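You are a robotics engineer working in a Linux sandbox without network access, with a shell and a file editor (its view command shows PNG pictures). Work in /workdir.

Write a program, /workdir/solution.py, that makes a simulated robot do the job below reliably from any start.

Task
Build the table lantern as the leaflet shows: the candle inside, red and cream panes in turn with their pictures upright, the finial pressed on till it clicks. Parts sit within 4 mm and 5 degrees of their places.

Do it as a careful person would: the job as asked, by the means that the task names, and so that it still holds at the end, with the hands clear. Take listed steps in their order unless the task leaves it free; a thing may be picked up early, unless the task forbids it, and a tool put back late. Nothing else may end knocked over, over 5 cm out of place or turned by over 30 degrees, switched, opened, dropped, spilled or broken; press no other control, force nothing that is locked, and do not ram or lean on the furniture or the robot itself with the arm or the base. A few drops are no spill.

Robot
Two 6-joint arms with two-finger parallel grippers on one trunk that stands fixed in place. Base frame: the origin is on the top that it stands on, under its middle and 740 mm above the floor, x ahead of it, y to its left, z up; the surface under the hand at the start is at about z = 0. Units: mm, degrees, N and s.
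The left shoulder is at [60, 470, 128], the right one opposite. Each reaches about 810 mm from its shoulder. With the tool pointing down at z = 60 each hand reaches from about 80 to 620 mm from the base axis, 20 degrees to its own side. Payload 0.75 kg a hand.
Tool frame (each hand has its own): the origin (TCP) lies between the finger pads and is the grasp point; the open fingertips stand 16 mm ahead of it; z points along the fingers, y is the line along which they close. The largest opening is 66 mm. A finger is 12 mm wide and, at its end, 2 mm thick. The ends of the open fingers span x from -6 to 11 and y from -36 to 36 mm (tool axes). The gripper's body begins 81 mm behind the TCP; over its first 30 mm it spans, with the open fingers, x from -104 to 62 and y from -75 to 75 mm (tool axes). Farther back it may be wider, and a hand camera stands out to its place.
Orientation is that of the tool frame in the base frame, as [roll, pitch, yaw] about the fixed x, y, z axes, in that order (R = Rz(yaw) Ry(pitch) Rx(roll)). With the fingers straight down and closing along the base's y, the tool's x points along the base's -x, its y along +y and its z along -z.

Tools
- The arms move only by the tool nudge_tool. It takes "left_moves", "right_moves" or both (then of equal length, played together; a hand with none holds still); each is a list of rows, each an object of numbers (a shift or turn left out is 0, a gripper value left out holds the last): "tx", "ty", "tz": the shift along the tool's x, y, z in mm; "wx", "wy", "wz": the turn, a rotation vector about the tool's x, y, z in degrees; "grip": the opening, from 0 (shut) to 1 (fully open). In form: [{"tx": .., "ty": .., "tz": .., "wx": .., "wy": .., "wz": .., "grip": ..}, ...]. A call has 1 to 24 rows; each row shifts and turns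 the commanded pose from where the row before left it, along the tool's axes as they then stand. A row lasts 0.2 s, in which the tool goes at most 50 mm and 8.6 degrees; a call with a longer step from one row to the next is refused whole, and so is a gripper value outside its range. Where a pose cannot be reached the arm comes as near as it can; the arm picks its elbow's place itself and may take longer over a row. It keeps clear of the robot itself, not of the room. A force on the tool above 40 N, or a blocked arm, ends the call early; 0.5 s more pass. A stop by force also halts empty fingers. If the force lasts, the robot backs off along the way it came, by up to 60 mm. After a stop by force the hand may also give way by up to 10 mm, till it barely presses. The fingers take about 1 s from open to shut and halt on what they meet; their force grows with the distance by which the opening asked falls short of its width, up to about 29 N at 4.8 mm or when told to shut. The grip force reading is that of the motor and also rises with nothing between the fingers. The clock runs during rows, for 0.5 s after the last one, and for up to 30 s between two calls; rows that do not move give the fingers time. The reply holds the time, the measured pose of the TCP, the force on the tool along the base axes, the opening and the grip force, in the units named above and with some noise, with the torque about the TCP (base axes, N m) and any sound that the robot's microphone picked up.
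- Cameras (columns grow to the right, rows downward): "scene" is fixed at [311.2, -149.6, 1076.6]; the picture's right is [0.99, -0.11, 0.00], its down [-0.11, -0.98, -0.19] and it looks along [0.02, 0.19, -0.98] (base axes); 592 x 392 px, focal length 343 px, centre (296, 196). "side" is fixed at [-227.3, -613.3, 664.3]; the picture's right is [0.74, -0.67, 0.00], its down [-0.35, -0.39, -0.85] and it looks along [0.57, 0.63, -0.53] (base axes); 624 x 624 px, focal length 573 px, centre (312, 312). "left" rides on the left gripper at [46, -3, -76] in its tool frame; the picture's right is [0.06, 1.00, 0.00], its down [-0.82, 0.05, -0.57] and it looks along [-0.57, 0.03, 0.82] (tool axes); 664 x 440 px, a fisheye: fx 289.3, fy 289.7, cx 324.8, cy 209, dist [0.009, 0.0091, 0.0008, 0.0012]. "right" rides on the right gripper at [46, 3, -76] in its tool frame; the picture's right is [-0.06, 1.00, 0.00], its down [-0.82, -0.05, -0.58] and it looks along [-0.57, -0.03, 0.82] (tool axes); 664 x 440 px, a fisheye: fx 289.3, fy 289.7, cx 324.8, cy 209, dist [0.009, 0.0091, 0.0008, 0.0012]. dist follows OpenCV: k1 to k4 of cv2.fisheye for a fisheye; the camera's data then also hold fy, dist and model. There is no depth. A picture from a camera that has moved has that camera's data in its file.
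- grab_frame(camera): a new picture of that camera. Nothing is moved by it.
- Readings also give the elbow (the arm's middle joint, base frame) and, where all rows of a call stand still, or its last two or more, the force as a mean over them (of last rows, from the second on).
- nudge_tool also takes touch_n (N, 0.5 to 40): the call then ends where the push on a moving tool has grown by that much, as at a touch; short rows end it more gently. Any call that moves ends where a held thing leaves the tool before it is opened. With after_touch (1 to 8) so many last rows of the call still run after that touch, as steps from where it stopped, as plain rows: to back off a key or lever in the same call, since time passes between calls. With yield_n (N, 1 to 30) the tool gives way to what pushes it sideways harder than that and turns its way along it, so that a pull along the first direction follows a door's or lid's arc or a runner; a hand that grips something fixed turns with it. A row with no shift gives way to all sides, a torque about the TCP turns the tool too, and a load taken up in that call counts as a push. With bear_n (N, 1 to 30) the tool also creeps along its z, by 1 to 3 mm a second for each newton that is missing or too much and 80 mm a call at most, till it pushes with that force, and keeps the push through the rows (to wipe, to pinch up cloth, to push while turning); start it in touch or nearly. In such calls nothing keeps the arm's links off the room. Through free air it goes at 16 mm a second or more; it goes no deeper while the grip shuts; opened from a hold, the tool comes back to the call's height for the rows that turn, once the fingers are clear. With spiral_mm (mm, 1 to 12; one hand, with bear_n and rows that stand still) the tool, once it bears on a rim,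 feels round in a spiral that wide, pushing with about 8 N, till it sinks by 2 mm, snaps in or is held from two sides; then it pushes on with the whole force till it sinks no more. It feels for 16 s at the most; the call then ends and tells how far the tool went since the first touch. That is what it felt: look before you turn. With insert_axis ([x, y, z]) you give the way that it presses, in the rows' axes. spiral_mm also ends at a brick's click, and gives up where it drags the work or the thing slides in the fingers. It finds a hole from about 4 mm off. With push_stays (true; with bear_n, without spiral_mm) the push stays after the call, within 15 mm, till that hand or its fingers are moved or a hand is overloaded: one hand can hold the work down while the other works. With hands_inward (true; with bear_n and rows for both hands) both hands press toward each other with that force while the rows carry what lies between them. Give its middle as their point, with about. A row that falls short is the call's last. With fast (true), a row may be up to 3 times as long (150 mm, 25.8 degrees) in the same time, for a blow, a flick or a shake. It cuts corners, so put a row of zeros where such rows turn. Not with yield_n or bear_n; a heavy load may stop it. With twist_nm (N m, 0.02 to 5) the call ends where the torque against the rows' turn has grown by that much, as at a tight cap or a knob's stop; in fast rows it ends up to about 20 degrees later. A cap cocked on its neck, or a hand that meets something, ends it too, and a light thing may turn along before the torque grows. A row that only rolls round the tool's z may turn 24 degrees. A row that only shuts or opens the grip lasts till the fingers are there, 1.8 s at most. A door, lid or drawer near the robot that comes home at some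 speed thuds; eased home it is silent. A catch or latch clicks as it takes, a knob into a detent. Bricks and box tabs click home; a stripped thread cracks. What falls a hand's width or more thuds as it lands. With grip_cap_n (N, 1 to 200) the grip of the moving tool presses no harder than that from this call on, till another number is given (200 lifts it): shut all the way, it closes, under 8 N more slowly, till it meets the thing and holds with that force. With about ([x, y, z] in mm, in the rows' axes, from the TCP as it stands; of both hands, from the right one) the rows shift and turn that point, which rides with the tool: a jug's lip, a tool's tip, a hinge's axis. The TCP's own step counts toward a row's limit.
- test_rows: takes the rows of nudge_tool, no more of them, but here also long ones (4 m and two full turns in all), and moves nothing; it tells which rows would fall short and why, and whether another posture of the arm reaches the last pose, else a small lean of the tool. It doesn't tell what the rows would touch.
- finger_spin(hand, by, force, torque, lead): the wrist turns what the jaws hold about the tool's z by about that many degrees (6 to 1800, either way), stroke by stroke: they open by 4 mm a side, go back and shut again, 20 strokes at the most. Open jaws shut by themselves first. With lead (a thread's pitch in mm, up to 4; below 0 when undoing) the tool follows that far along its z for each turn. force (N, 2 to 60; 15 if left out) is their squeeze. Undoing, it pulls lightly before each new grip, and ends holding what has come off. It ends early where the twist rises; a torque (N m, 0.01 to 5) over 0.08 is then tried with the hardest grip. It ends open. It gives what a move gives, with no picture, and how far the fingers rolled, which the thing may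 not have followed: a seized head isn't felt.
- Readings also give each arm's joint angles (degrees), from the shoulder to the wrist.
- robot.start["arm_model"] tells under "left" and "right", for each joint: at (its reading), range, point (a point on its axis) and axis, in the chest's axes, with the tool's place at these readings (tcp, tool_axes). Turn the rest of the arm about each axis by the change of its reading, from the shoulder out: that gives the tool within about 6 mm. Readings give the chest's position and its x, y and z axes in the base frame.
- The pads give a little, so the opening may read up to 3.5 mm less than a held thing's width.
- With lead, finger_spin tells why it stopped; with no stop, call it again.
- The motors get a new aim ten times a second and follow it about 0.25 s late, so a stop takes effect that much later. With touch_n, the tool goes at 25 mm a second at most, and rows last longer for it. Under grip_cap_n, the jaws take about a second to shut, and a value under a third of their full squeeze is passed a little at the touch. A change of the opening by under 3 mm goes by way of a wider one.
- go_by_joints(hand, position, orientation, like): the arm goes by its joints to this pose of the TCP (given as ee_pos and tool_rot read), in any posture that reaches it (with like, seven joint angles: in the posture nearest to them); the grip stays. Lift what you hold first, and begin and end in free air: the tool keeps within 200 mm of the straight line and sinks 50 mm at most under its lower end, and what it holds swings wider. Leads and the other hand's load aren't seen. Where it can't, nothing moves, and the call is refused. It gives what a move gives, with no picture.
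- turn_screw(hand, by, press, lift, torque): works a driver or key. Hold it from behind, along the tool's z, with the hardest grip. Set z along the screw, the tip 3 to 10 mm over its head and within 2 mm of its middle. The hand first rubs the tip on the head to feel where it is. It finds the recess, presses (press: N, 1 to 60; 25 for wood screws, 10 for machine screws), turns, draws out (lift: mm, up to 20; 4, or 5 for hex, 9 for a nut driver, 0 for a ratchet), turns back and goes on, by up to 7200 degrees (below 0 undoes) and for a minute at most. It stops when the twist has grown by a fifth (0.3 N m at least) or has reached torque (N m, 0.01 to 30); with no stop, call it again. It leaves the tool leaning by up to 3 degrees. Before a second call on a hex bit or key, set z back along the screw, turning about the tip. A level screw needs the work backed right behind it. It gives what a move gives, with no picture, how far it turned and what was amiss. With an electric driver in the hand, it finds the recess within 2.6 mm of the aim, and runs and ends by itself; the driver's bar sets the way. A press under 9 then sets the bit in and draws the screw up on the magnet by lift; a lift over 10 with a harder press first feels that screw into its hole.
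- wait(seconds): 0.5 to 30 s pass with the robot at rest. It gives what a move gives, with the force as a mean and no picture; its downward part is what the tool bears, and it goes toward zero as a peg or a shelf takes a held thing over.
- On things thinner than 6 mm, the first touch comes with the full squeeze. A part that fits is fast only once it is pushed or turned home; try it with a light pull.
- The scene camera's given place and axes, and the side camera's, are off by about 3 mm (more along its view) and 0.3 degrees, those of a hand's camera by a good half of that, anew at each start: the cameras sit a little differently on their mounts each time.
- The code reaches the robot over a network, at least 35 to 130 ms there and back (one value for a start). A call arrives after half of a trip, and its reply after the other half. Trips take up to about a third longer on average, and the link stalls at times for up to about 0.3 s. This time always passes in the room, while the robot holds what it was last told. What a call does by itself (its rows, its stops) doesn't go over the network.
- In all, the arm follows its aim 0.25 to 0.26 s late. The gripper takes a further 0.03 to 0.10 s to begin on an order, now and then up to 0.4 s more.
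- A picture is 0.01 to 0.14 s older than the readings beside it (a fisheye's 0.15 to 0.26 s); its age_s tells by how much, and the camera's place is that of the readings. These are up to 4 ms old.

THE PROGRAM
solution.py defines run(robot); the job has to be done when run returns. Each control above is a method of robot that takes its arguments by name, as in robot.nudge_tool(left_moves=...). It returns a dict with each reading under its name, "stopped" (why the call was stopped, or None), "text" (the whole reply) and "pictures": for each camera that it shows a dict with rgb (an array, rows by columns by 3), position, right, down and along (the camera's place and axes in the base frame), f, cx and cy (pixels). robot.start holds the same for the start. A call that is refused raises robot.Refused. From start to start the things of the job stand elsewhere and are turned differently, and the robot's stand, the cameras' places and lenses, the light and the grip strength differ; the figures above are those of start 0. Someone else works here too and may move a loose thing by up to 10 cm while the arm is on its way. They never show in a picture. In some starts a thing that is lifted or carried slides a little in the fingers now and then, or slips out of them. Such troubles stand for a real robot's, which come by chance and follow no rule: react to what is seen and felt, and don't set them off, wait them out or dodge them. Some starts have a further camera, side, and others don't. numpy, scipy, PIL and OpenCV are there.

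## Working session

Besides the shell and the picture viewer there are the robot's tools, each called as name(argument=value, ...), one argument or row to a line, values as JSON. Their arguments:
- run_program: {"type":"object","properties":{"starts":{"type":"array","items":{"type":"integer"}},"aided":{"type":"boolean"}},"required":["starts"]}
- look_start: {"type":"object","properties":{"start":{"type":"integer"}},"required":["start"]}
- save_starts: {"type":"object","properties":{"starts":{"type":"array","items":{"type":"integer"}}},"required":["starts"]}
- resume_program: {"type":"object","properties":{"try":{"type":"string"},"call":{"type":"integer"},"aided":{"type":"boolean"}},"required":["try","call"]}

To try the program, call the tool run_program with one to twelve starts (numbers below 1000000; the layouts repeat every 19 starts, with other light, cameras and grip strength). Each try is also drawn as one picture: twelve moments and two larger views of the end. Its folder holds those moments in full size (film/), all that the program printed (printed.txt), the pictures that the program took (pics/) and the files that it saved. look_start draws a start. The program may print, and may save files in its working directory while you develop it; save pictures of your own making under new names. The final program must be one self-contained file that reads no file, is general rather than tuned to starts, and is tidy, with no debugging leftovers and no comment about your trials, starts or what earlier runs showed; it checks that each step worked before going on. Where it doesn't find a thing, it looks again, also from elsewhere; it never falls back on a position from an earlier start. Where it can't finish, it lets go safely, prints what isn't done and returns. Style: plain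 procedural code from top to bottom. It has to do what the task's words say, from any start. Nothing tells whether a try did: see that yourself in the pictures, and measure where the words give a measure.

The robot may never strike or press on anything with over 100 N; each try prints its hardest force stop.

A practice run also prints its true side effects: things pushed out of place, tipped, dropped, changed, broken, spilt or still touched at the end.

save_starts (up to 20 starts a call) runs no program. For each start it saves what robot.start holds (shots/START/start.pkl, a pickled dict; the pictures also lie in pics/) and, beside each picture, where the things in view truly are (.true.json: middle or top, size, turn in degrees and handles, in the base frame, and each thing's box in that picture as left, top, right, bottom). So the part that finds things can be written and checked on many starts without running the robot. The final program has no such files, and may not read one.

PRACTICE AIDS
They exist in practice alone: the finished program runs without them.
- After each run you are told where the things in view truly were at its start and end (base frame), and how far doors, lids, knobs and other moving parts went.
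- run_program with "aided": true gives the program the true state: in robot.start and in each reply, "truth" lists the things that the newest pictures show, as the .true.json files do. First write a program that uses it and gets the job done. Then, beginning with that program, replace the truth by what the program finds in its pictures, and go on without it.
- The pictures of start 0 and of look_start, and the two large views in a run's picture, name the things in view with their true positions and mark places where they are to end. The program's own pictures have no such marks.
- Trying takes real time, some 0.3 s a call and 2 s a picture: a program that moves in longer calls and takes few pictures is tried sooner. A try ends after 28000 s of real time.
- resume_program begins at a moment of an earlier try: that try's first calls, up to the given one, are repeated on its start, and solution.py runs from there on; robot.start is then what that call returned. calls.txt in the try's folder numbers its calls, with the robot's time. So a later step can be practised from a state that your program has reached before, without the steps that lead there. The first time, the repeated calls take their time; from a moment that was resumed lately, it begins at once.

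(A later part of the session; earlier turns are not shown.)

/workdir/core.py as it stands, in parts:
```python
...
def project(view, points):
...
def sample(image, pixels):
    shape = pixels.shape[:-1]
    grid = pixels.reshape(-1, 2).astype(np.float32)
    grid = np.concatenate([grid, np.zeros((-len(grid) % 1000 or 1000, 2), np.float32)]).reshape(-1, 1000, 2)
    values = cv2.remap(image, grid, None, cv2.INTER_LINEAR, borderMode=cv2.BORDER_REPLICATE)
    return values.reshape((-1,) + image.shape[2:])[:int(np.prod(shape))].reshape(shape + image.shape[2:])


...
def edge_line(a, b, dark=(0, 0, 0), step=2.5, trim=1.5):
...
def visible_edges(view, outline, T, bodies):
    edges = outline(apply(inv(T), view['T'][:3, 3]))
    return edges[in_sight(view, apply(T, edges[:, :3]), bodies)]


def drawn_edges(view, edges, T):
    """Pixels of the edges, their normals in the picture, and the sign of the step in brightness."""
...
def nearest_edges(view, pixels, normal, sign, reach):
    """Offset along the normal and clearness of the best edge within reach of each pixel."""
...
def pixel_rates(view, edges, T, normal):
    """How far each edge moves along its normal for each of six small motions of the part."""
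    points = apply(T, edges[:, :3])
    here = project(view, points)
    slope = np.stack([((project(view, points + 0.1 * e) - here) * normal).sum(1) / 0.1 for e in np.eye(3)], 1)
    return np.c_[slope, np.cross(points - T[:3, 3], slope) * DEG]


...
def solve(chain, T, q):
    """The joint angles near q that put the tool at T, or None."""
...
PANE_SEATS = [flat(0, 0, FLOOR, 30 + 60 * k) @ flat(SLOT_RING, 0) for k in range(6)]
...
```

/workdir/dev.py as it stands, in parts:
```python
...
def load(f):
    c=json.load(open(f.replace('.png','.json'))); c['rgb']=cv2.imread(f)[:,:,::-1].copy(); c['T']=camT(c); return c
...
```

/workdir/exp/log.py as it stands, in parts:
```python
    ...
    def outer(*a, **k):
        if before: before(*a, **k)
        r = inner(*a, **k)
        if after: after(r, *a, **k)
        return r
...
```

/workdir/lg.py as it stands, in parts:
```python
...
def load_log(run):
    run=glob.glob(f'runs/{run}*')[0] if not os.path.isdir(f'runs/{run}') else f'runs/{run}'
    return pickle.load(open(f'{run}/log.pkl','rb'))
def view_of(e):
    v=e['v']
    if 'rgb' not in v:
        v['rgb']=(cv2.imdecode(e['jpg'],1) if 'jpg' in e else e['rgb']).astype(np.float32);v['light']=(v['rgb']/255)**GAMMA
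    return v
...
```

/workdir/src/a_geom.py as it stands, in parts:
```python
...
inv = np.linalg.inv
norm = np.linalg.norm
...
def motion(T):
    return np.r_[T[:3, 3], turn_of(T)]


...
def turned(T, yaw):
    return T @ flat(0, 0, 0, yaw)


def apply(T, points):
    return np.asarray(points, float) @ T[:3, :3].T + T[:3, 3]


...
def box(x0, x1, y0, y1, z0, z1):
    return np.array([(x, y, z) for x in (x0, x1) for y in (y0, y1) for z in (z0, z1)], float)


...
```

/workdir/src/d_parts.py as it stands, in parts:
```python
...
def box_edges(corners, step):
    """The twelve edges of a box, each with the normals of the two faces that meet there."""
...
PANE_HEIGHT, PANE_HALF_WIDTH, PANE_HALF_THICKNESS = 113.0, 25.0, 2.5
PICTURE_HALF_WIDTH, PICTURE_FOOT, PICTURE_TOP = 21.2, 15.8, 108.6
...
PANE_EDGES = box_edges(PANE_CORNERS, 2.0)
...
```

```bash
cd /workdir && grep -E "TRUE|sits off|==|Trouble|!!|go_on" runs/013_start14/printed.txt | cut -c1-150 | head -70; grep -n -A22 "== mount post 1" runs/013_start14/printed.txt | head -30 | cut -c1-150;  grep -E "TRUE|!!" runs/013_start0/printed.txt | cut -c1-150
```

```text
  74.2 == mount candle
 100.0   go_on [-0.27  0.77  0.55  0.12 -0.01 -0.03] [0.5, 2.1, 4.0]
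 101.4   go_on [-0.27 -0.13 -0.27  0.12  0.02  0.04] [0.6, 1.9, 3.8]
candle sits off by [-0.77  0.34  0.01 -0.05  0.5   0.08]
   TRUE battery candle off [0. 0.] foot 10.0 tilt 0 yaw -16.0
 107.0 == mount red pane 3
 153.0   go_on [-0.34  0.26  3.83 -0.36 -0.14 -0.23] [0.4, -0.2, 3.0]
 159.8   go_on [-0.45  0.66  3.74 -0.49  0.06 -0.08] [-0.2, 0.6, 1.4]
 172.3   go_on [-0.34  0.54  2.32 -0.35  0.18 -0.09] [0.4, -1.0, 3.0]
 173.4   go_on [ 0.04 -0.02 -1.34 -0.08  0.07  0.1 ] [0.2, 0.3, 2.7]
red pane 3 sits off by [ 1.2  -0.01 -1.95  0.34 -0.05 -0.02]
   TRUE red pane off [0.14 0.22] foot 10.0 tilt 0 yaw 0.0
 178.9 == mount red pane 2
 216.8   go_on [-0.04 -1.06  5.23 -0.6  -0.24  0.08] [0.6, -1.8, 5.6]
 229.1   go_on [-1.09 -0.73  5.26 -0.33 -0.55  0.05] [-1.7, -0.7, 8.3]
 234.4   go_on [-0.23 -0.25  3.7  -0.27 -0.15 -0.12] [0.1, -2.0, 5.7]
 249.4   go_on [ 0.27 -0.23  5.94 -0.39 -0.38 -0.09] [0.9, -2.7, 3.6]
 261.7   go_on [-1.08 -0.38  4.88 -0.42 -0.4  -0.3 ] [-0.4, -0.9, 9.5]
 269.9   go_on [-0.42 -0.66  5.05 -0.27 -0.56 -0.46] [-0.5, -3.4, 14.4]
 279.5   go_on [ 0.75  0.35 -0.72 -0.   -0.26 -0.15] [1.5, -2.5, 3.6]
 280.5   go_on [ 0.68  0.96  0.38 -0.11 -0.19 -0.09] [1.5, -0.7, 2.8]
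red pane 2 sits off by [ 1.14 -0.08 -2.26 -0.32  0.1  -0.08]
   TRUE red pane off [0.09 0.01] foot 10.0 tilt 0 yaw 0.0
 286.1 == mount red pane 1
 320.2   go_on [ 0.34 -0.84  0.67  0.5  -0.24 -0.07] [0.6, -1.0, 3.2]
 321.2   go_on [ 0.06 -0.95 -0.72  0.04 -0.15 -0.23] [0.0, -0.1, 2.9]
red pane 1 sits off by [ 1.06 -0.12 -2.28 -0.08 -0.03  0.01]
   TRUE red pane off [0.28 0.75] foot 10.0 tilt 0 yaw 0.0
 326.6 == mount cream pane 3
 365.0   go_on [ 0.03 -0.8   2.18  0.05 -0.08 -0.25] [-1.1, -0.5, 2.5]
 366.1   go_on [ 0.15  0.22  1.17 -0.15 -0.03  0.17] [1.4, -3.2, 2.7]
cream pane 3 sits off by [ 1.02 -0.26 -1.71 -0.09 -0.24  0.01]
   TRUE cream pane off [0.3  0.07] foot 10.0 tilt 0 yaw 0.0
 371.5 == mount cream pane 2
 411.4   go_on [ 0.67 -1.16  4.85 -0.1   0.22  0.4 ] [2.1, -1.1, 14.6]
 426.6   go_on [-0.73 -0.09 -0.79  0.29  0.22 -0.19] [-0.5, 0.2, 2.8]
 427.6   go_on [-0.7   0.13 -1.92  0.11  0.09  0.16] [0.3, -0.5, 2.0]
cream pane 2 sits off by [ 0.79 -0.26 -2.24  0.36  0.26  0.16]
   TRUE cream pane off [-0.99 -0.9 ] foot 10.0 tilt 0 yaw 0.0
 432.8 == mount cream pane 1
 478.9   go_on [-0.49  0.08  0.47  0.02  0.03 -0.2 ] [1.3, -1.2, 3.5]
 479.9   go_on [ 0.06 -0.53 -0.72  0.01  0.03  0.09] [0.6, -1.4, 3.3]
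cream pane 1 sits off by [ 0.57 -0.19 -2.22  0.18  0.07 -0.07]
   TRUE cream pane off [-0.56  0.68] foot 10.0 tilt 0 yaw 0.0
 485.3 == mount post 1
Trouble: the plinth was not where it had been.
 520.0 == mount post 1
Trouble: the plinth was not where it had been.
 545.0 == mount post 1
Trouble: the plinth was not where it had been.
 570.6 == mount post 1
Trouble: the plinth was not where it had been.
 596.5 == mount post 1
Trouble: the plinth was not where it had been.
284: 485.3 == mount post 1
285- 485.3  plan post 1 {'cost': 0.01, 'side': 'left', 'grasp': 20, 'first': 300.0, 'second': 15.0}
286- 487.1   grip left 30 30.4
287- 489.7   travel left [234. 201. 202.] [-0.49  1.56  1.85] [ 57. -20. 118.   2.  59.   0.]
288-     fit 70 rack 1.00 179 [-0.53 -0.27  0.44  0.01 -0.08  0.03]
289-     fit 70 post 0.92 145 [-0.2  -1.36 -0.22 -0.12 -0.27 -0.03]
290-     fit 71 rack 0.99 184 [-0.17 -0.53  0.71 -0.02 -0.15  0.03]
291-     fit 71 post 0.90 160 [-0.07 -1.02  0.17  0.04 -0.21 -0.02]
292- 496.4   settle [ 0.14 -0.82  0.04] [ 0.07  0.15 -0.01]
293- 497.9   grip left 0 11.5
294- 502.1   travel left [140.  82. 280.] [-1.08 -1.4  -4.58] [81. -5. 89. -3. 74. 14.]
295-     fit 72 plinth 0.93 87 [ 0.24 -0.04 -0.08  0.02  0.    0.11]
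296-     fit 72 post 0.76 147 [ 3.47 -7.36 -0.38 -3.15 -2.03  0.  ]
297-     fit 73 plinth 0.88 32 [-0.03 -0.06  0.16 -0.03 -0.01  0.07]
298-     fit 73 plinth 0.88 32 [-0.08 -0.13  0.14 -0.02 -0.04  0.14]
299-     fit 73 post 0.71 116 [ 0.75 -5.5  -0.89 -2.29 -0.7   0.  ]
300- 508.1 locate plinth
301- 514.7   travel left [270. 470. 268.] [-2.07  0.2   2.99] [ -1. -35. 114.   2.  87.   2.]
302- 514.7 confirm plinth [182.5  27.5]
303- 518.9   travel right [173. -10. 170.] [ 0.18 -0.4   1.29] [75. 12. 86.  3. 66.  3.]
304-     fit 75 plinth 0.83 105 [-3.35  6.09 -0.39 -0.14  0.04  0.07]
305-     fit 75 plinth 0.83 105 [-3.33  6.09 -0.41 -0.14  0.02 15.07]
306-     fit 75 plinth 0.84 104 [ -3.34   6.11  -0.41  -0.13   0.01 -14.91]
--
309: 520.0 == mount post 1
310- 524.4   travel right [ 270. -470.  268.] [-1.53  2.21  2.77] [ -2. -35. 114.   4.  90.   3.]
311- 527.8   travel left [141.  83. 281.] [-4.94 -0.34  0.35] [81. -5. 87. -3. 77. 14.]
312-     fit 76 plinth 0.96 79 [-0.45 -0.95  0.22 -0.06  0.07  0.01]
313-     fit 76 post 0.79 147 [ 3.37 -8.57 -0.3  -3.95 -2.06  0.  ]
314-     fit 77 plinth 0.64 28 [-0.09 -0.57 -0.03 -0.06  0.01 -0.12]
 114.7 TRUE move lantern plinth [362.0, -28.0, 13.0] -86.0 -> [250.0, 19.0, 13.0] -82.0 0
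   TRUE battery candle off [-0.8 -0.6] foot 10.0 tilt 0 yaw 1.0
   TRUE red pane off [-0.12  0.38] foot 10.0 tilt 0 yaw 0.0
   TRUE red pane off [-0.56  0.13] foot 10.0 tilt 0 yaw 0.0
   TRUE red pane off [1.53 0.3 ] foot 10.0 tilt 2 yaw 0.0
   TRUE cream pane off [-0.29  1.28] foot 10.0 tilt 0 yaw 0.0
   TRUE cream pane off [ 0.56 -0.13] foot 10.0 tilt 0 yaw 0.0
   TRUE cream pane off [ 0.12 -0.38] foot 10.0 tilt 0 yaw 0.0
```

```bash
cd /workdir && cat > t5.py <<'E'
from lg import *
for run in sys.argv[1:]:
    L=load_log(run)
    for i,e in enumerate(L):
        pl=[f for f in e['fits'] if f['name']=='plinth'];pa=[f for f in e['fits'] if f['name']=='pane']
        if pl and pa:
            P=inv(pl[-1]['cam'])@pl[-1]['r']['T'];Q=inv(pa[-1]['cam'])@pa[-1]['r']['T']
            ms=[motion(inv(P@turned(s,y))@Q) for s in PANE_SEATS for y in(0,180)]
            m=min(ms,key=lambda m:norm(m[:2])+abs(m[5]))
            if m[2]<25: print(run[-3:],i,'%.0f'%e['time'],m,pl[-1]['r']['count'],'sd',norm(pl[-1]['r']['spread'],axis=1)[:3],norm(pa[-1]['r']['spread'],axis=1)[:3],'hand',(inv(pa[-1]['cam']@inv(e['v']['T'])@e['v']['tool'])@pa[-1]['r']['T'])[:3,3])
E
python3 t5.py 013_start14;  python3 lg.py 013_start14 2 2 24:150,0,500,250 72:150,0,500,250 73:150,0,500,250 89:150,0,500,250
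```

```text
t14 23 146 [-1.82  0.46 19.72 -0.1   0.34  0.15] 111 sd [0.14 0.24 0.44] [0.1  0.11 0.14] hand [ 39.95   0.51 103.26]
t14 24 157 [ 0.78 -0.83 20.76 -0.2  -0.26  0.1 ] 112 sd [0.14 0.24 0.45] [0.1  0.13 0.15] hand [ 39.83   0.51 103.15]
t14 25 163 [ 0.34  0.53 21.73  0.18  0.16  0.03] 93 sd [0.15 0.25 0.45] [0.1  0.13 0.15] hand [ 39.72   0.48 103.11]
t14 26 174 [ 1.42 -0.37  3.12 -0.19 -0.26  0.02] 131 sd [0.12 0.23 0.38] [0.11 0.14 0.15] hand [ 39.55   0.53 103.04]
t14 27 179 [ 1.2  -0.01 -1.95  0.34 -0.05 -0.02] 84 sd [0.17 0.26 0.49] [0.19 0.32 0.26] hand [ 50.31   0.89 135.33]
t14 32 209 [ 0.15  0.15 19.92  0.05 -0.2  -0.07] 113 sd [0.24 0.13 0.43] [0.14 0.1  0.15] hand [ 38.66  -0.5  104.98]
t14 33 220 [ 0.5  -0.06 20.27 -0.01 -0.24 -0.1 ] 113 sd [0.23 0.13 0.43] [0.14 0.1  0.15] hand [ 38.77  -0.5  104.95]
t14 34 232 [ 0.62 -0.03 21.05  0.1  -0.19  0.14] 114 sd [0.23 0.13 0.43] [0.14 0.1  0.15] hand [ 38.74  -0.5  104.96]
t14 35 241 [ 0.07  1.32 14.58  0.02  0.11 -0.21] 113 sd [0.24 0.13 0.43] [0.14 0.12 0.16] hand [ 40.77  -0.73 110.5 ]
t14 36 253 [-0.69  1.13 22.82  0.07  0.23  0.03] 92 sd [0.27 0.14 0.47] [0.14 0.11 0.16] hand [ 40.72  -0.76 110.52]
t14 37 265 [-0.57 -0.57 23.01 -0.27  0.1  -0.  ] 92 sd [0.27 0.14 0.47] [0.14 0.11 0.16] hand [ 40.76  -0.72 110.5 ]
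t14 38 275 [-1.    0.21 21.24  0.04  0.19  0.01] 89 sd [0.27 0.14 0.46] [0.14 0.11 0.16] hand [ 40.83  -0.72 110.47]
t14 39 282 [ 0.84  0.21  3.64  0.08 -0.28 -0.08] 128 sd [0.22 0.11 0.38] [0.15 0.12 0.16] hand [ 40.68  -0.75 110.5 ]
t14 40 286 [ 1.14 -0.08 -2.26 -0.32  0.1  -0.08] 84 sd [0.28 0.16 0.5 ] [0.43 0.14 0.3 ] hand [ 51.06  -6.12 144.58]
t14 45 312 [ 0.18 -0.21 19.66  0.04 -0.06  0.05] 156 sd [0.17 0.21 0.26] [0.11 0.12 0.16] hand [ 38.81  -0.57 104.83]
t14 46 322 [ 1.3  -0.29  3.76  0.09 -0.44 -0.02] 159 sd [0.16 0.2  0.22] [0.12 0.13 0.15] hand [ 38.29  -0.59 104.84]
t14 47 327 [ 1.06 -0.12 -2.28 -0.08 -0.03  0.01] 245 sd [0.15 0.19 0.27] [0.26 0.33 0.32] hand [ 50.    -1.4  143.82]
t14 52 356 [-1.2  -0.16 21.92  0.18  0.09 -0.09] 57 sd [0.3  0.28 0.59] [0.11 0.12 0.15] hand [ 38.39   1.36 102.54]
t14 53 367 [ 0.34 -0.14  5.53 -0.15 -0.17  0.11] 78 sd [0.22 0.24 0.49] [0.12 0.12 0.15] hand [ 38.3    1.29 102.55]
t14 54 372 [ 1.02 -0.26 -1.71 -0.09 -0.24  0.01] 40 sd [0.31 0.3  0.61] [0.23 0.3  0.3 ] hand [ 54.55   1.78 142.19]
t14 59 403 [-0.44 -0.57 22.06  0.06 -0.03 -0.09] 41 sd [0.3 0.3 0.6] [0.13 0.1  0.17] hand [ 34.69  -0.8  108.45]
t14 60 418 [ 0.24  0.39 20.89  0.05  0.07 -0.15] 41 sd [0.29 0.3  0.59] [0.13 0.1  0.17] hand [ 34.77  -0.79 108.42]
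t14 61 429 [ 0.72 -0.28  2.57 -0.1  -0.17  0.21] 75 sd [0.28 0.25 0.55] [0.17 0.11 0.18] hand [ 34.64  -0.72 108.42]
t14 62 433 [ 0.86  0.03 -2.09  0.41  0.23  0.15] 39 sd [0.3  0.31 0.62] [0.38 0.14 0.31] hand [ 44.27   1.79 144.24]
t14 67 470 [-1.79 -0.16 21.23 -0.01  0.15  0.03] 103 sd [0.22 0.26 0.38] [0.1  0.13 0.17] hand [ 37.    -0.24 104.7 ]
t14 68 481 [ 0.22 -0.02  3.56 -0.13 -0.08  0.14] 103 sd [0.22 0.26 0.34] [0.11 0.13 0.16] hand [ 36.85  -0.26 104.59]
t14 69 485 [ 0.57 -0.19 -2.22  0.18  0.07 -0.07] 153 sd [0.16 0.25 0.33] [0.21 0.39 0.34] hand [ 43.84  -2.04 144.16]
```

View /workdir/v/a.png

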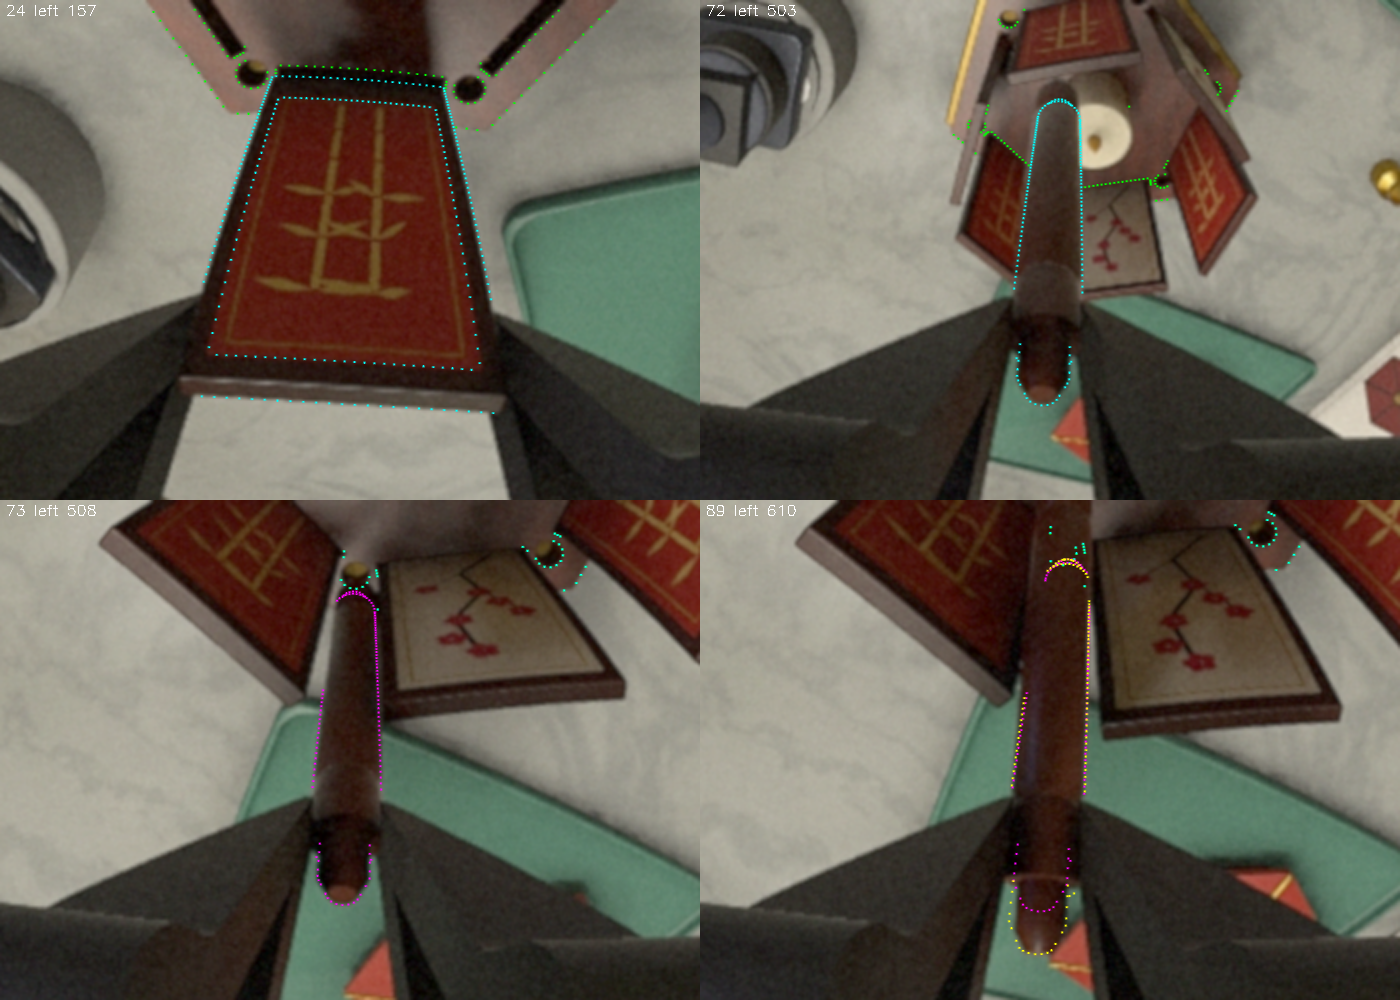

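```bash
cd /workdir && cat > t6.py <<'E'
from lg import *
def make(p):
    hw,h,ht,pw,pf,pt,f0=p
    E=box_edges(box(-ht,ht,-hw,hw,f0,h),2.0)
    def outline(eye,ref=None):
        edges=[];tags=[]
        for (line,faces),(l0,_) in zip(E,PANE_EDGES):
            if ((faces@(eye-l0[0,:3]))>0).sum()==1: edges.append(line)
        x,y=np.sign(eye[0])*ht,pw
        if abs(eye[0])>0.08*norm(eye):
            edges+=[edge_line((x,s*y,pf),(x,s*y,pt),(0,s,0),3.0) for s in(1,-1)]
            edges+=[edge_line((x,-y,z),(x,y,z),(0,0,s),1.5) for z,s in((pf,-1),(pt,1))]
        return np.concatenate(edges)
    return outline
p0=np.array([PANE_HALF_WIDTH,PANE_HEIGHT,PANE_HALF_THICKNESS,PICTURE_HALF_WIDTH,PICTURE_FOOT,PICTURE_TOP,0.])
def prates(e):
    # displacement of each edge point per parameter
    x,y,z=e[:,:3].T;D=np.zeros((len(e),7,3))
    vert=np.abs(e[:,5])>.9;pic=(np.abs(np.abs(y)-p0[3])<1e-3)&vert|(np.abs(z-p0[4])<1e-3)&~vert|(np.abs(z-p0[5])<1e-3)&~vert
    D[:,0,1]=np.sign(y)*(np.abs(np.abs(y)-p0[0])<1e-3);D[:,1,2]=np.abs(z-p0[1])<1e-3;D[:,2,0]=np.sign(x)*(np.abs(np.abs(x)-p0[2])<1e-3)
    D[:,3,1]=np.sign(y)*(pic&vert);D[:,4,2]=(np.abs(z-p0[4])<1e-3)&~vert;D[:,5,2]=(np.abs(z-p0[5])<1e-3)&~vert;D[:,6,2]=np.abs(z)<1e-3
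    return D
for colour in('red','cream'):
  H=np.eye(7)*1.0;g=np.zeros(7);n=0
  for run in sys.argv[1:]:
    L=load_log(run)
    for i,e in enumerate(L):
        pl=[f for f in e['fits'] if f['name']=='plinth'];pa=[f for f in e['fits'] if f['name']=='pane']
        if not(pl and pa): continue
        f=pa[-1];v=dict(view_of(e),T=f['cam'],blocks=f['blocks']);T=f['r']['T'];P=f['cam']@inv(pl[-1]['cam'])@pl[-1]['r']['T']
        S=min([P@turned(s,y) for s in PANE_SEATS for y in(0,180)],key=lambda S:norm(motion(inv(S)@T)[:2])+abs(motion(inv(S)@T)[5]));m=motion(inv(S)@T)
        c=sample(v['rgb'],project(v,apply(T,[(0,y,z) for y in range(-15,16,5) for z in range(50,100,8)])));c=np.median(c,0)
        if (c[0]/c[1]>1.8)!=(colour=='red') or m[2]>30: continue
        ed=visible_edges(v,pane_outline,T,f['bodies']);px,nm,sg=drawn_edges(v,ed,T);off,cl=nearest_edges(v,px,nm,sg,1.8)
        A=pixel_rates(v,ed,T,nm);D=prates(ed)@T[:3,:3].T;B=np.einsum('na,nka->nk',A[:,:3],D)
        w=cl*np.maximum(1-(off/1.5)**2,0)**2/4
        J=np.c_[A,B];h=(J.T*w)@J;gg=(J.T*w)@off
        def con(vec,val,sd):
            r=np.r_[vec,np.zeros(10)];h[:]+=np.outer(r,r)/sd**2;gg[:]+=r*val/sd**2
        if m[2]<8: con(S[:3,0],-m[0],.4)
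        if m[2]<0.5: con(S[:3,2],-0.5-m[2],.3)
        K=np.linalg.solve(h[:6,:6]+1e-3*np.eye(6),h[:6,6:]).T
        H+=h[6:,6:]-K@h[:6,6:];g+=gg[6:]-K@gg[:6];n+=1
  print(colour,n,p0+np.linalg.solve(H,g),np.sqrt(np.diag(inv(H))))
E
python3 t6.py 013_start14;python3 t6.py 013_start0; python3 t5.py 013_start0 | cut -c1-70; grep -n -A14 "== mount post 1" runs/013_start0/printed.txt | head -3 >/dev/null; grep -n -B3 -A12 "locate plinth" runs/013_start0/printed.txt | sed -n 18,50p | cut -c1-140; python3 -c "
import pickle;print(pickle.load(open('shots/0/start.pkl','rb'))['arm_model']['left']['range'])"
```

```text
red 19 [ 24.6  112.97   2.37  20.86  16.49 108.44   0.09] [0.09 0.42 0.18 0.08 0.55 0.38 0.7 ]
cream 12 [ 24.71 112.78   2.42  20.98  15.46 108.27   0.41] [0.09 0.44 0.19 0.09 0.56 0.41 0.72]
red 13 [ 24.66 112.84   2.36  20.92  15.93 108.27   0.21] [0.09 0.44 0.18 0.09 0.6  0.41 0.86]
cream 16 [ 24.61 112.91   2.37  20.9   15.85 108.38   0.19] [0.09 0.44 0.2  0.08 0.56 0.39 0.74]
rt0 26 194 [ 0.63  0.62 22.16 -0.01 -0.29 -0.1 ] 90 sd [0.16 0.25 0.45
rt0 27 207 [-0.02  0.07 22.97 -0.17  0.2  -0.12] 89 sd [0.15 0.25 0.46
rt0 28 225 [ 0.76  0.34 21.68  0.24 -0.05 -0.13] 90 sd [0.15 0.25 0.45
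rt0 29 229 [ 0.76  0.23  3.9  -0.09 -0.04  0.08] 116 sd [0.13 0.23 0.3
rt0 30 234 [ 0.93  0.15 -2.14  0.06 -0.08  0.02] 84 sd [0.17 0.26 0.49
rt0 34 261 [ 0.05  2.96 21.83  0.66  0.11  0.26] 91 sd [0.28 0.15 0.47
rt0 35 265 [ 0.54 -0.2  22.1   0.05  0.11 -0.04] 91 sd [0.27 0.15 0.46
rt0 36 277 [ 0.83 -0.04  6.09 -0.4  -0.11  0.19] 115 sd [0.22 0.12 0.3
rt0 37 282 [ 1.17  0.12 -2.31 -0.14 -0.16  0.09] 79 sd [0.28 0.17 0.51
rt0 42 312 [-0.07  1.06 20.72  0.11 -0.27 -0.08] 155 sd [0.18 0.21 0.2
rt0 43 321 [ 0.78  0.56  5.26  0.1  -0.31  0.06] 157 sd [0.17 0.2  0.2
rt0 44 326 [ 0.79  0.22 -2.12 -0.05  1.86  0.07] 244 sd [0.16 0.18 0.2
rt0 49 356 [-0.22 -0.23 18.91 -0.1   0.31  0.17] 58 sd [0.3  0.27 0.59
rt0 50 372 [-1.45 -0.24 23.01 -0.01  0.2   0.1 ] 38 sd [0.35 0.33 0.6 
rt0 51 383 [ 0.31  0.42 21.58  0.14  0.13  0.1 ] 42 sd [0.34 0.31 0.59
rt0 52 399 [-2.44  0.51 18.06 -0.27  1.88 -0.06] 45 sd [0.33 0.32 0.6 
rt0 53 412 [-0.2   0.83 22.23 -0.03 -0.16  0.22] 59 sd [0.31 0.3  0.6 
rt0 54 421 [-0.56 -0.04 24.64  0.07 -0.43  0.13] 61 sd [0.31 0.29 0.59
rt0 55 429 [ 0.46  0.54  4.59 -0.06 -0.36 -0.09] 74 sd [0.27 0.25 0.53
rt0 56 434 [ 1.24  0.53 -1.93  0.02 -0.17 -0.  ] 39 sd [0.32 0.33 0.62
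rt0 61 467 [ 1.    0.8  20.49  0.24 -0.17 -0.13] 115 sd [0.28 0.21 0.3
rt0 62 475 [ 1.14  0.06  4.62 -0.01 -0.03  0.11] 106 sd [0.29 0.2  0.3
rt0 63 479 [ 1.28  0.36 -2.66 -0.01  0.15  0.13] 196 sd [0.26 0.14 0.3
rt0 68 511 [ 0.15 -1.01 21.18 -0.18  0.18  0.22] 108 sd [0.23 0.25 0.4
rt0 69 522 [ 0.66  0.12  3.64 -0.1  -0.6  -0.01] 103 sd [0.23 0.26 0.3
rt0 70 527 [ 0.67 -0.05 -2.12  0.01  0.03  0.04] 155 sd [0.17 0.24 0.3
302-     fit 74 plinth 0.91 32 [ 0.16  0.06 -0.07 -0.    0.02  0.06]
303-     fit 74 post 0.95 112 [ 0.6  -0.99 -0.81 -1.09 -0.48 -0.  ]
304: 553.4 locate plinth
305- 560.2   travel left [270. 470. 268.] [-2.75 -3.05  2.  ] [  1. -36. 115.  -1.  88.   3.]
306- 560.2 confirm plinth [252.5  15. ]
307- 564.7   travel right [238. -21. 170.] [-2.68 -0.27  2.02] [68. 14. 83.  3. 66. -1.]
308-     fit 76 plinth 0.64 133 [-5.33  3.22 -0.1  -0.08 -0.03 -0.  ]
309-     fit 76 plinth 0.63 133 [-5.31  3.25 -0.14 -0.09 -0.04 14.99]
310-     fit 76 plinth 0.64 134 [ -5.33   3.22  -0.09  -0.08  -0.03 -15.  ]
311-     fit 76 plinth 0.18 125 [-1.22  0.84 -0.37 -0.1  -0.02 -0.69]
312-Trouble: the plinth was not where it had been.
313- 565.9 == mount post 1
314- 570.2   travel right [ 270. -470.  268.] [-1.13 -1.71  0.97] [ -3. -35. 114.   4.  90.  -3.]
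315- 573.6   travel left [205.  65. 280.] [0.01 1.64 3.38] [72.  2. 80. -4. 78.  7.]
316-     fit 77 plinth 0.81 81 [ 0.18 -0.44 -0.03 -0.01  0.01  0.  ]
--
323-     fit 79 plinth 0.87 15 [ 0.2  -0.12  0.03 -0.02 -0.03 -0.03]
324-     fit 79 plinth 1.00 13 [-1.09 -0.3   0.02 -0.01  0.01  1.08]
325-     fit 79 post 0.95 150 [ 0.16 -1.09 -0.73 -1.11 -0.1  -0.  ]
326: 583.5 locate plinth
327- 590.3   travel left [270. 470. 268.] [-4.41  0.71  4.51] [ -0. -36. 115.  -1.  89.   2.]
328- 590.3 confirm plinth [252.5  15. ]
329- 594.8   travel right [238. -21. 170.] [-3.24  1.46 -0.04] [68. 15. 83.  3. 66. -2.]
330-     fit 81 plinth 0.61 127 [-5.26  3.04 -0.   -0.03  0.06  0.05]
331-     fit 81 plinth 0.28 129 [-2.16  9.17  1.1   0.3  -0.14 -0.2 ]
332-     fit 81 plinth 0.23 173 [-4.23 -3.4  -0.46 -0.15  0.05 -8.27]
333-     fit 81 plinth 0.32 79 [ 3.55  7.43  0.6   0.18 -0.09  4.29]
334- 599.0   travel right [ 100. -197.  251.] [-2.41 -0.58  2.78] [ 81. -26. 112.   3.  78.  -2.]
335- 600.1 confirm plinth [220.  -5.]
336- 602.6   travel right [207. -42. 170.] [-2.54  0.37  0.13] [70.  9. 91.  3. 64. -2.]
337-     fit 83 plinth 0.43 101 [27.33 22.41  0.1   0.02  0.04  0.26]
338-     fit 83 plinth 0.22 130 [34.14 13.51 -0.37 -0.08  0.08  0.72]
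--
[[-175.0, 175.0], [-104.0, 70.0], [0.0, 0.0], [2.0, 178.0], [-175.0, 175.0], [-105.0, 126.0], [-175.0, 175.0]]
```

```bash
cd /workdir && python3 lg.py 013_start0 2 2.5 76:170,20,480,260 77:170,0,480,240 79:170,0,480,240 52:170,0,480,240
```

```text
(no output)
```

View /workdir/v/a.png

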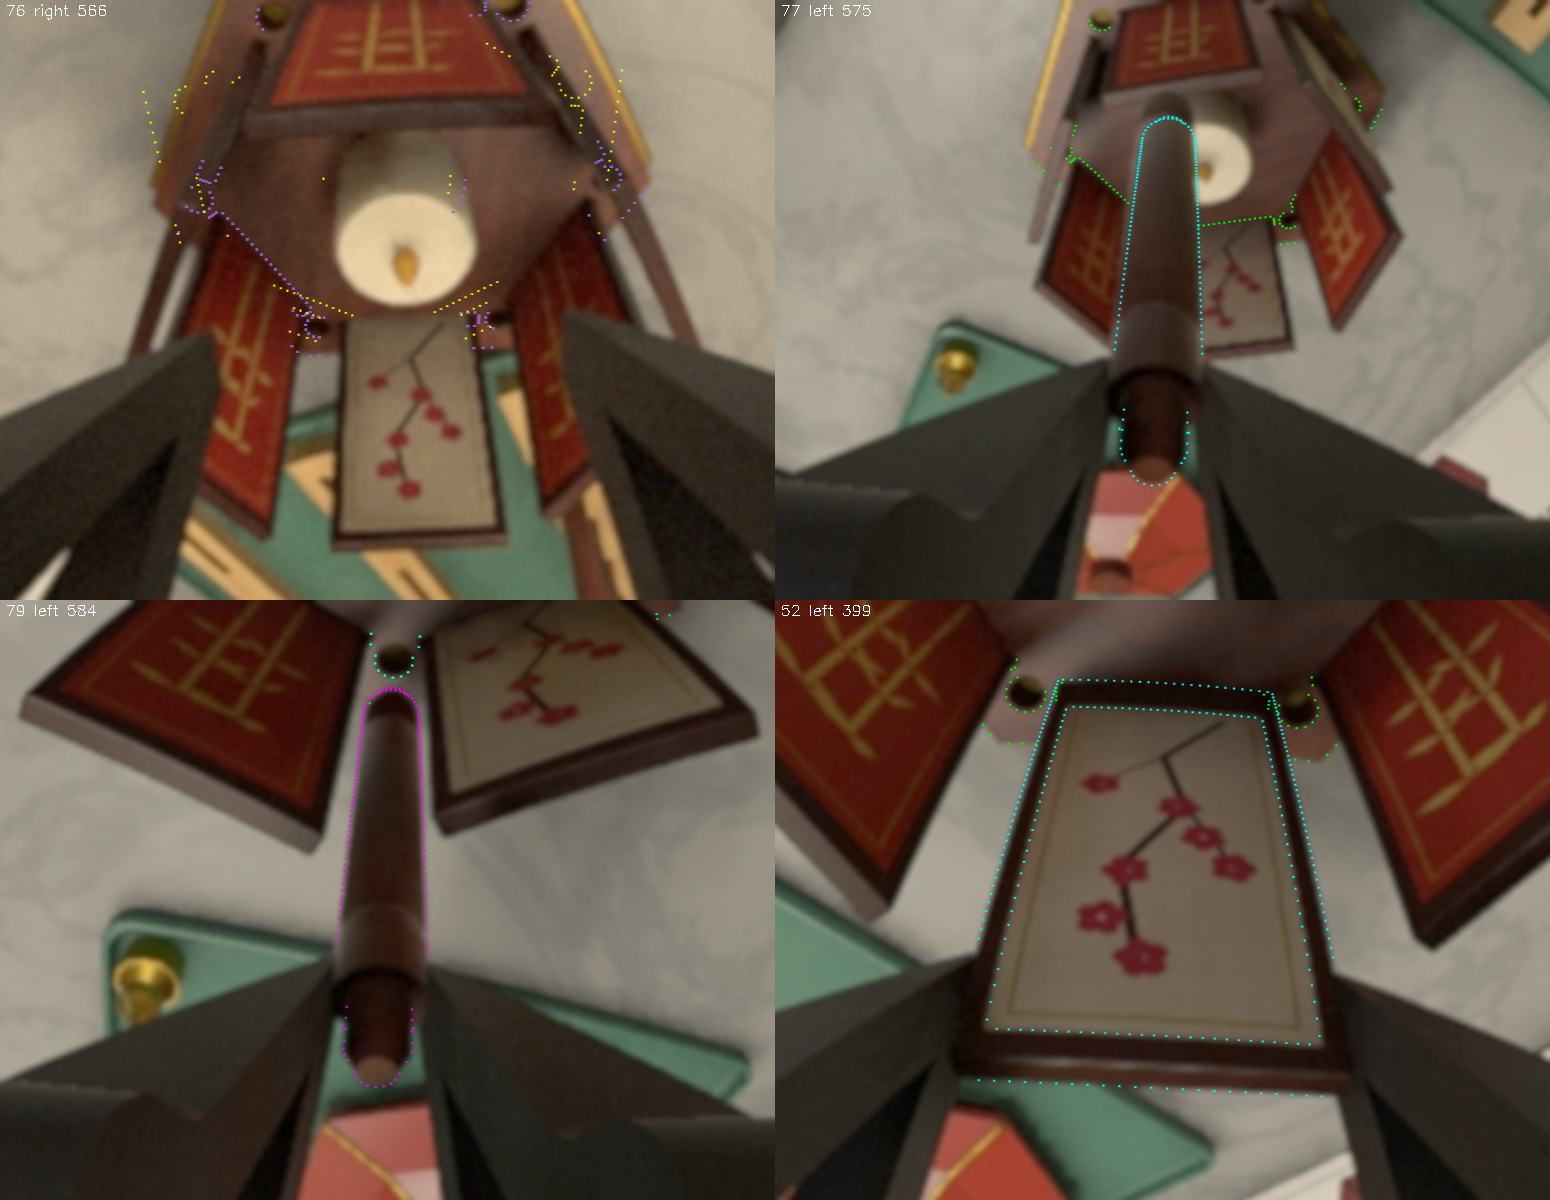

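```bash
cd /workdir && grep -n -A24 "drag_plinth" runs/013_start0/printed.txt | cut -c1-140 | head -50; grep -E "fit .* roof" runs/01[23]_start*/printed.txt | awk '$5>0.8'| cut -c1-120 | head; python3 - <<'E'
from lg import *
L=load_log('013_start0');print(L[5]['truth'][:2])
E
```

```text
45:  69.9 drag_plinth [260.  15.]
46-  72.6   grip left 66 66.0
47-  75.7   travel right [ 270. -470.  268.] [-0.14 -1.19 -1.92] [ -3. -34. 115.   4.  90.  -4.]
48-  80.3   travel left [316. -32. 100.] [2.21 0.29 0.79] [ 62.  39.  56.   2.  75. -23.]
49-     fit 12 plinth 1.00 329 [ 0.33  0.31  0.47  0.1  -0.33  0.14]
50-  85.0   settle [0.79 0.59 1.18] [-0.23 -0.34  0.16]
51-     fit 13 plinth 1.00 300 [ 0.24  0.69  0.46  0.01 -0.24  0.2 ]
52-  88.5   go_on [ 0.84  0.22  0.7  -0.15  0.09  0.32] [0.6, -1.6, 3.2]
53-  89.9   grip left 0 52.6
54- 109.7   grip left 66 66.0
55- 113.5   travel left [235.  49. 171.] [ 0.79  0.73 -1.91] [69. 10. 90. -3. 64.  3.]
56- 114.7 TRUE move lantern plinth [362.0, -28.0, 13.0] -86.0 -> [250.0, 19.0, 13.0] -82.0 0
57-     fit 14 plinth 1.00 373 [-0.97  4.88 -0.18  0.17 -0.06  4.14]
58- 114.7  plan finial {'cost': 1.47, 'side': 'right', 'grasp': 10, 'first': 0.0, 'second': 90.0}
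59- 114.7 == mount candle
60- 114.7  plan candle {'cost': 0.0, 'side': 'right', 'grasp': 10, 'first': 60.0, 'second': 75.0}
61- 117.5   grip right 62 62.0
62- 121.1   travel left [270. 470. 268.] [-4.33 -5.46  3.3 ] [  2. -36. 114.  -1.  89.   3.]
63- 124.6   travel right [193. -82. 117.] [-0.89 -0.36  1.79] [ 72.   6. 104.  -0.  59.  12.]
64-     fit 15 candle 0.96 126 [ 0.23 -0.64  0.21  0.17  0.09 -0.  ]
65-     fit 16 candle 0.89 121 [-0.03  0.27  0.83  0.16  0.09  0.01]
66- 133.2   settle [-0.78 -0.27 -0.45] [0.09 0.02 0.09]
67- 134.9   grip right 0 36.5
68- 139.1   travel right [248.  16. 107.] [ 2.8  -1.44 -0.82] [69. 28. 74. -1. 68. 16.]
69-     fit 17 plinth 0.99 202 [-0.14  1.44  0.58  0.11  0.11  0.05]
runs/012_start14/printed.txt:     fit 5 roof 0.93 455 [-1.29  5.56 -1.21  0.35  0.01 15.3 ]
runs/012_start14/printed.txt:     fit 5 roof 0.93 455 [-1.29  5.56 -1.19  0.35  0.05  0.29]
runs/012_start14/printed.txt:     fit 5 roof 0.93 455 [ -1.27   5.58  -1.23   0.34   0.09 -14.7 ]
runs/013_start14/printed.txt:     fit 5 roof 0.93 457 [ -0.71   4.96  -1.09   0.23   0.03 -14.54]
runs/013_start14/printed.txt:     fit 5 roof 0.93 456 [-0.72  4.96 -1.07  0.17 -0.04 15.43]
runs/013_start14/printed.txt:     fit 5 roof 0.93 456 [-0.72  4.96 -1.08  0.23  0.01  0.47]
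[{'name': 'lantern plinth', 'centre': [362.0, -28.0, 13.0], 'size': [176.0, 152.0, 26.0], 'yaw': -86.0, 'tilt': 0, 'foot_top_z': [0.0, 26.0]}, {'name': 'battery candle', 'centre': [194.0, -83.0, 38.0], 'size': [38.0, 38.0, 75.0], 'yaw': 151.0, 'tilt': 0, 'foot_top_z': [0.0, 75.0]}]
```

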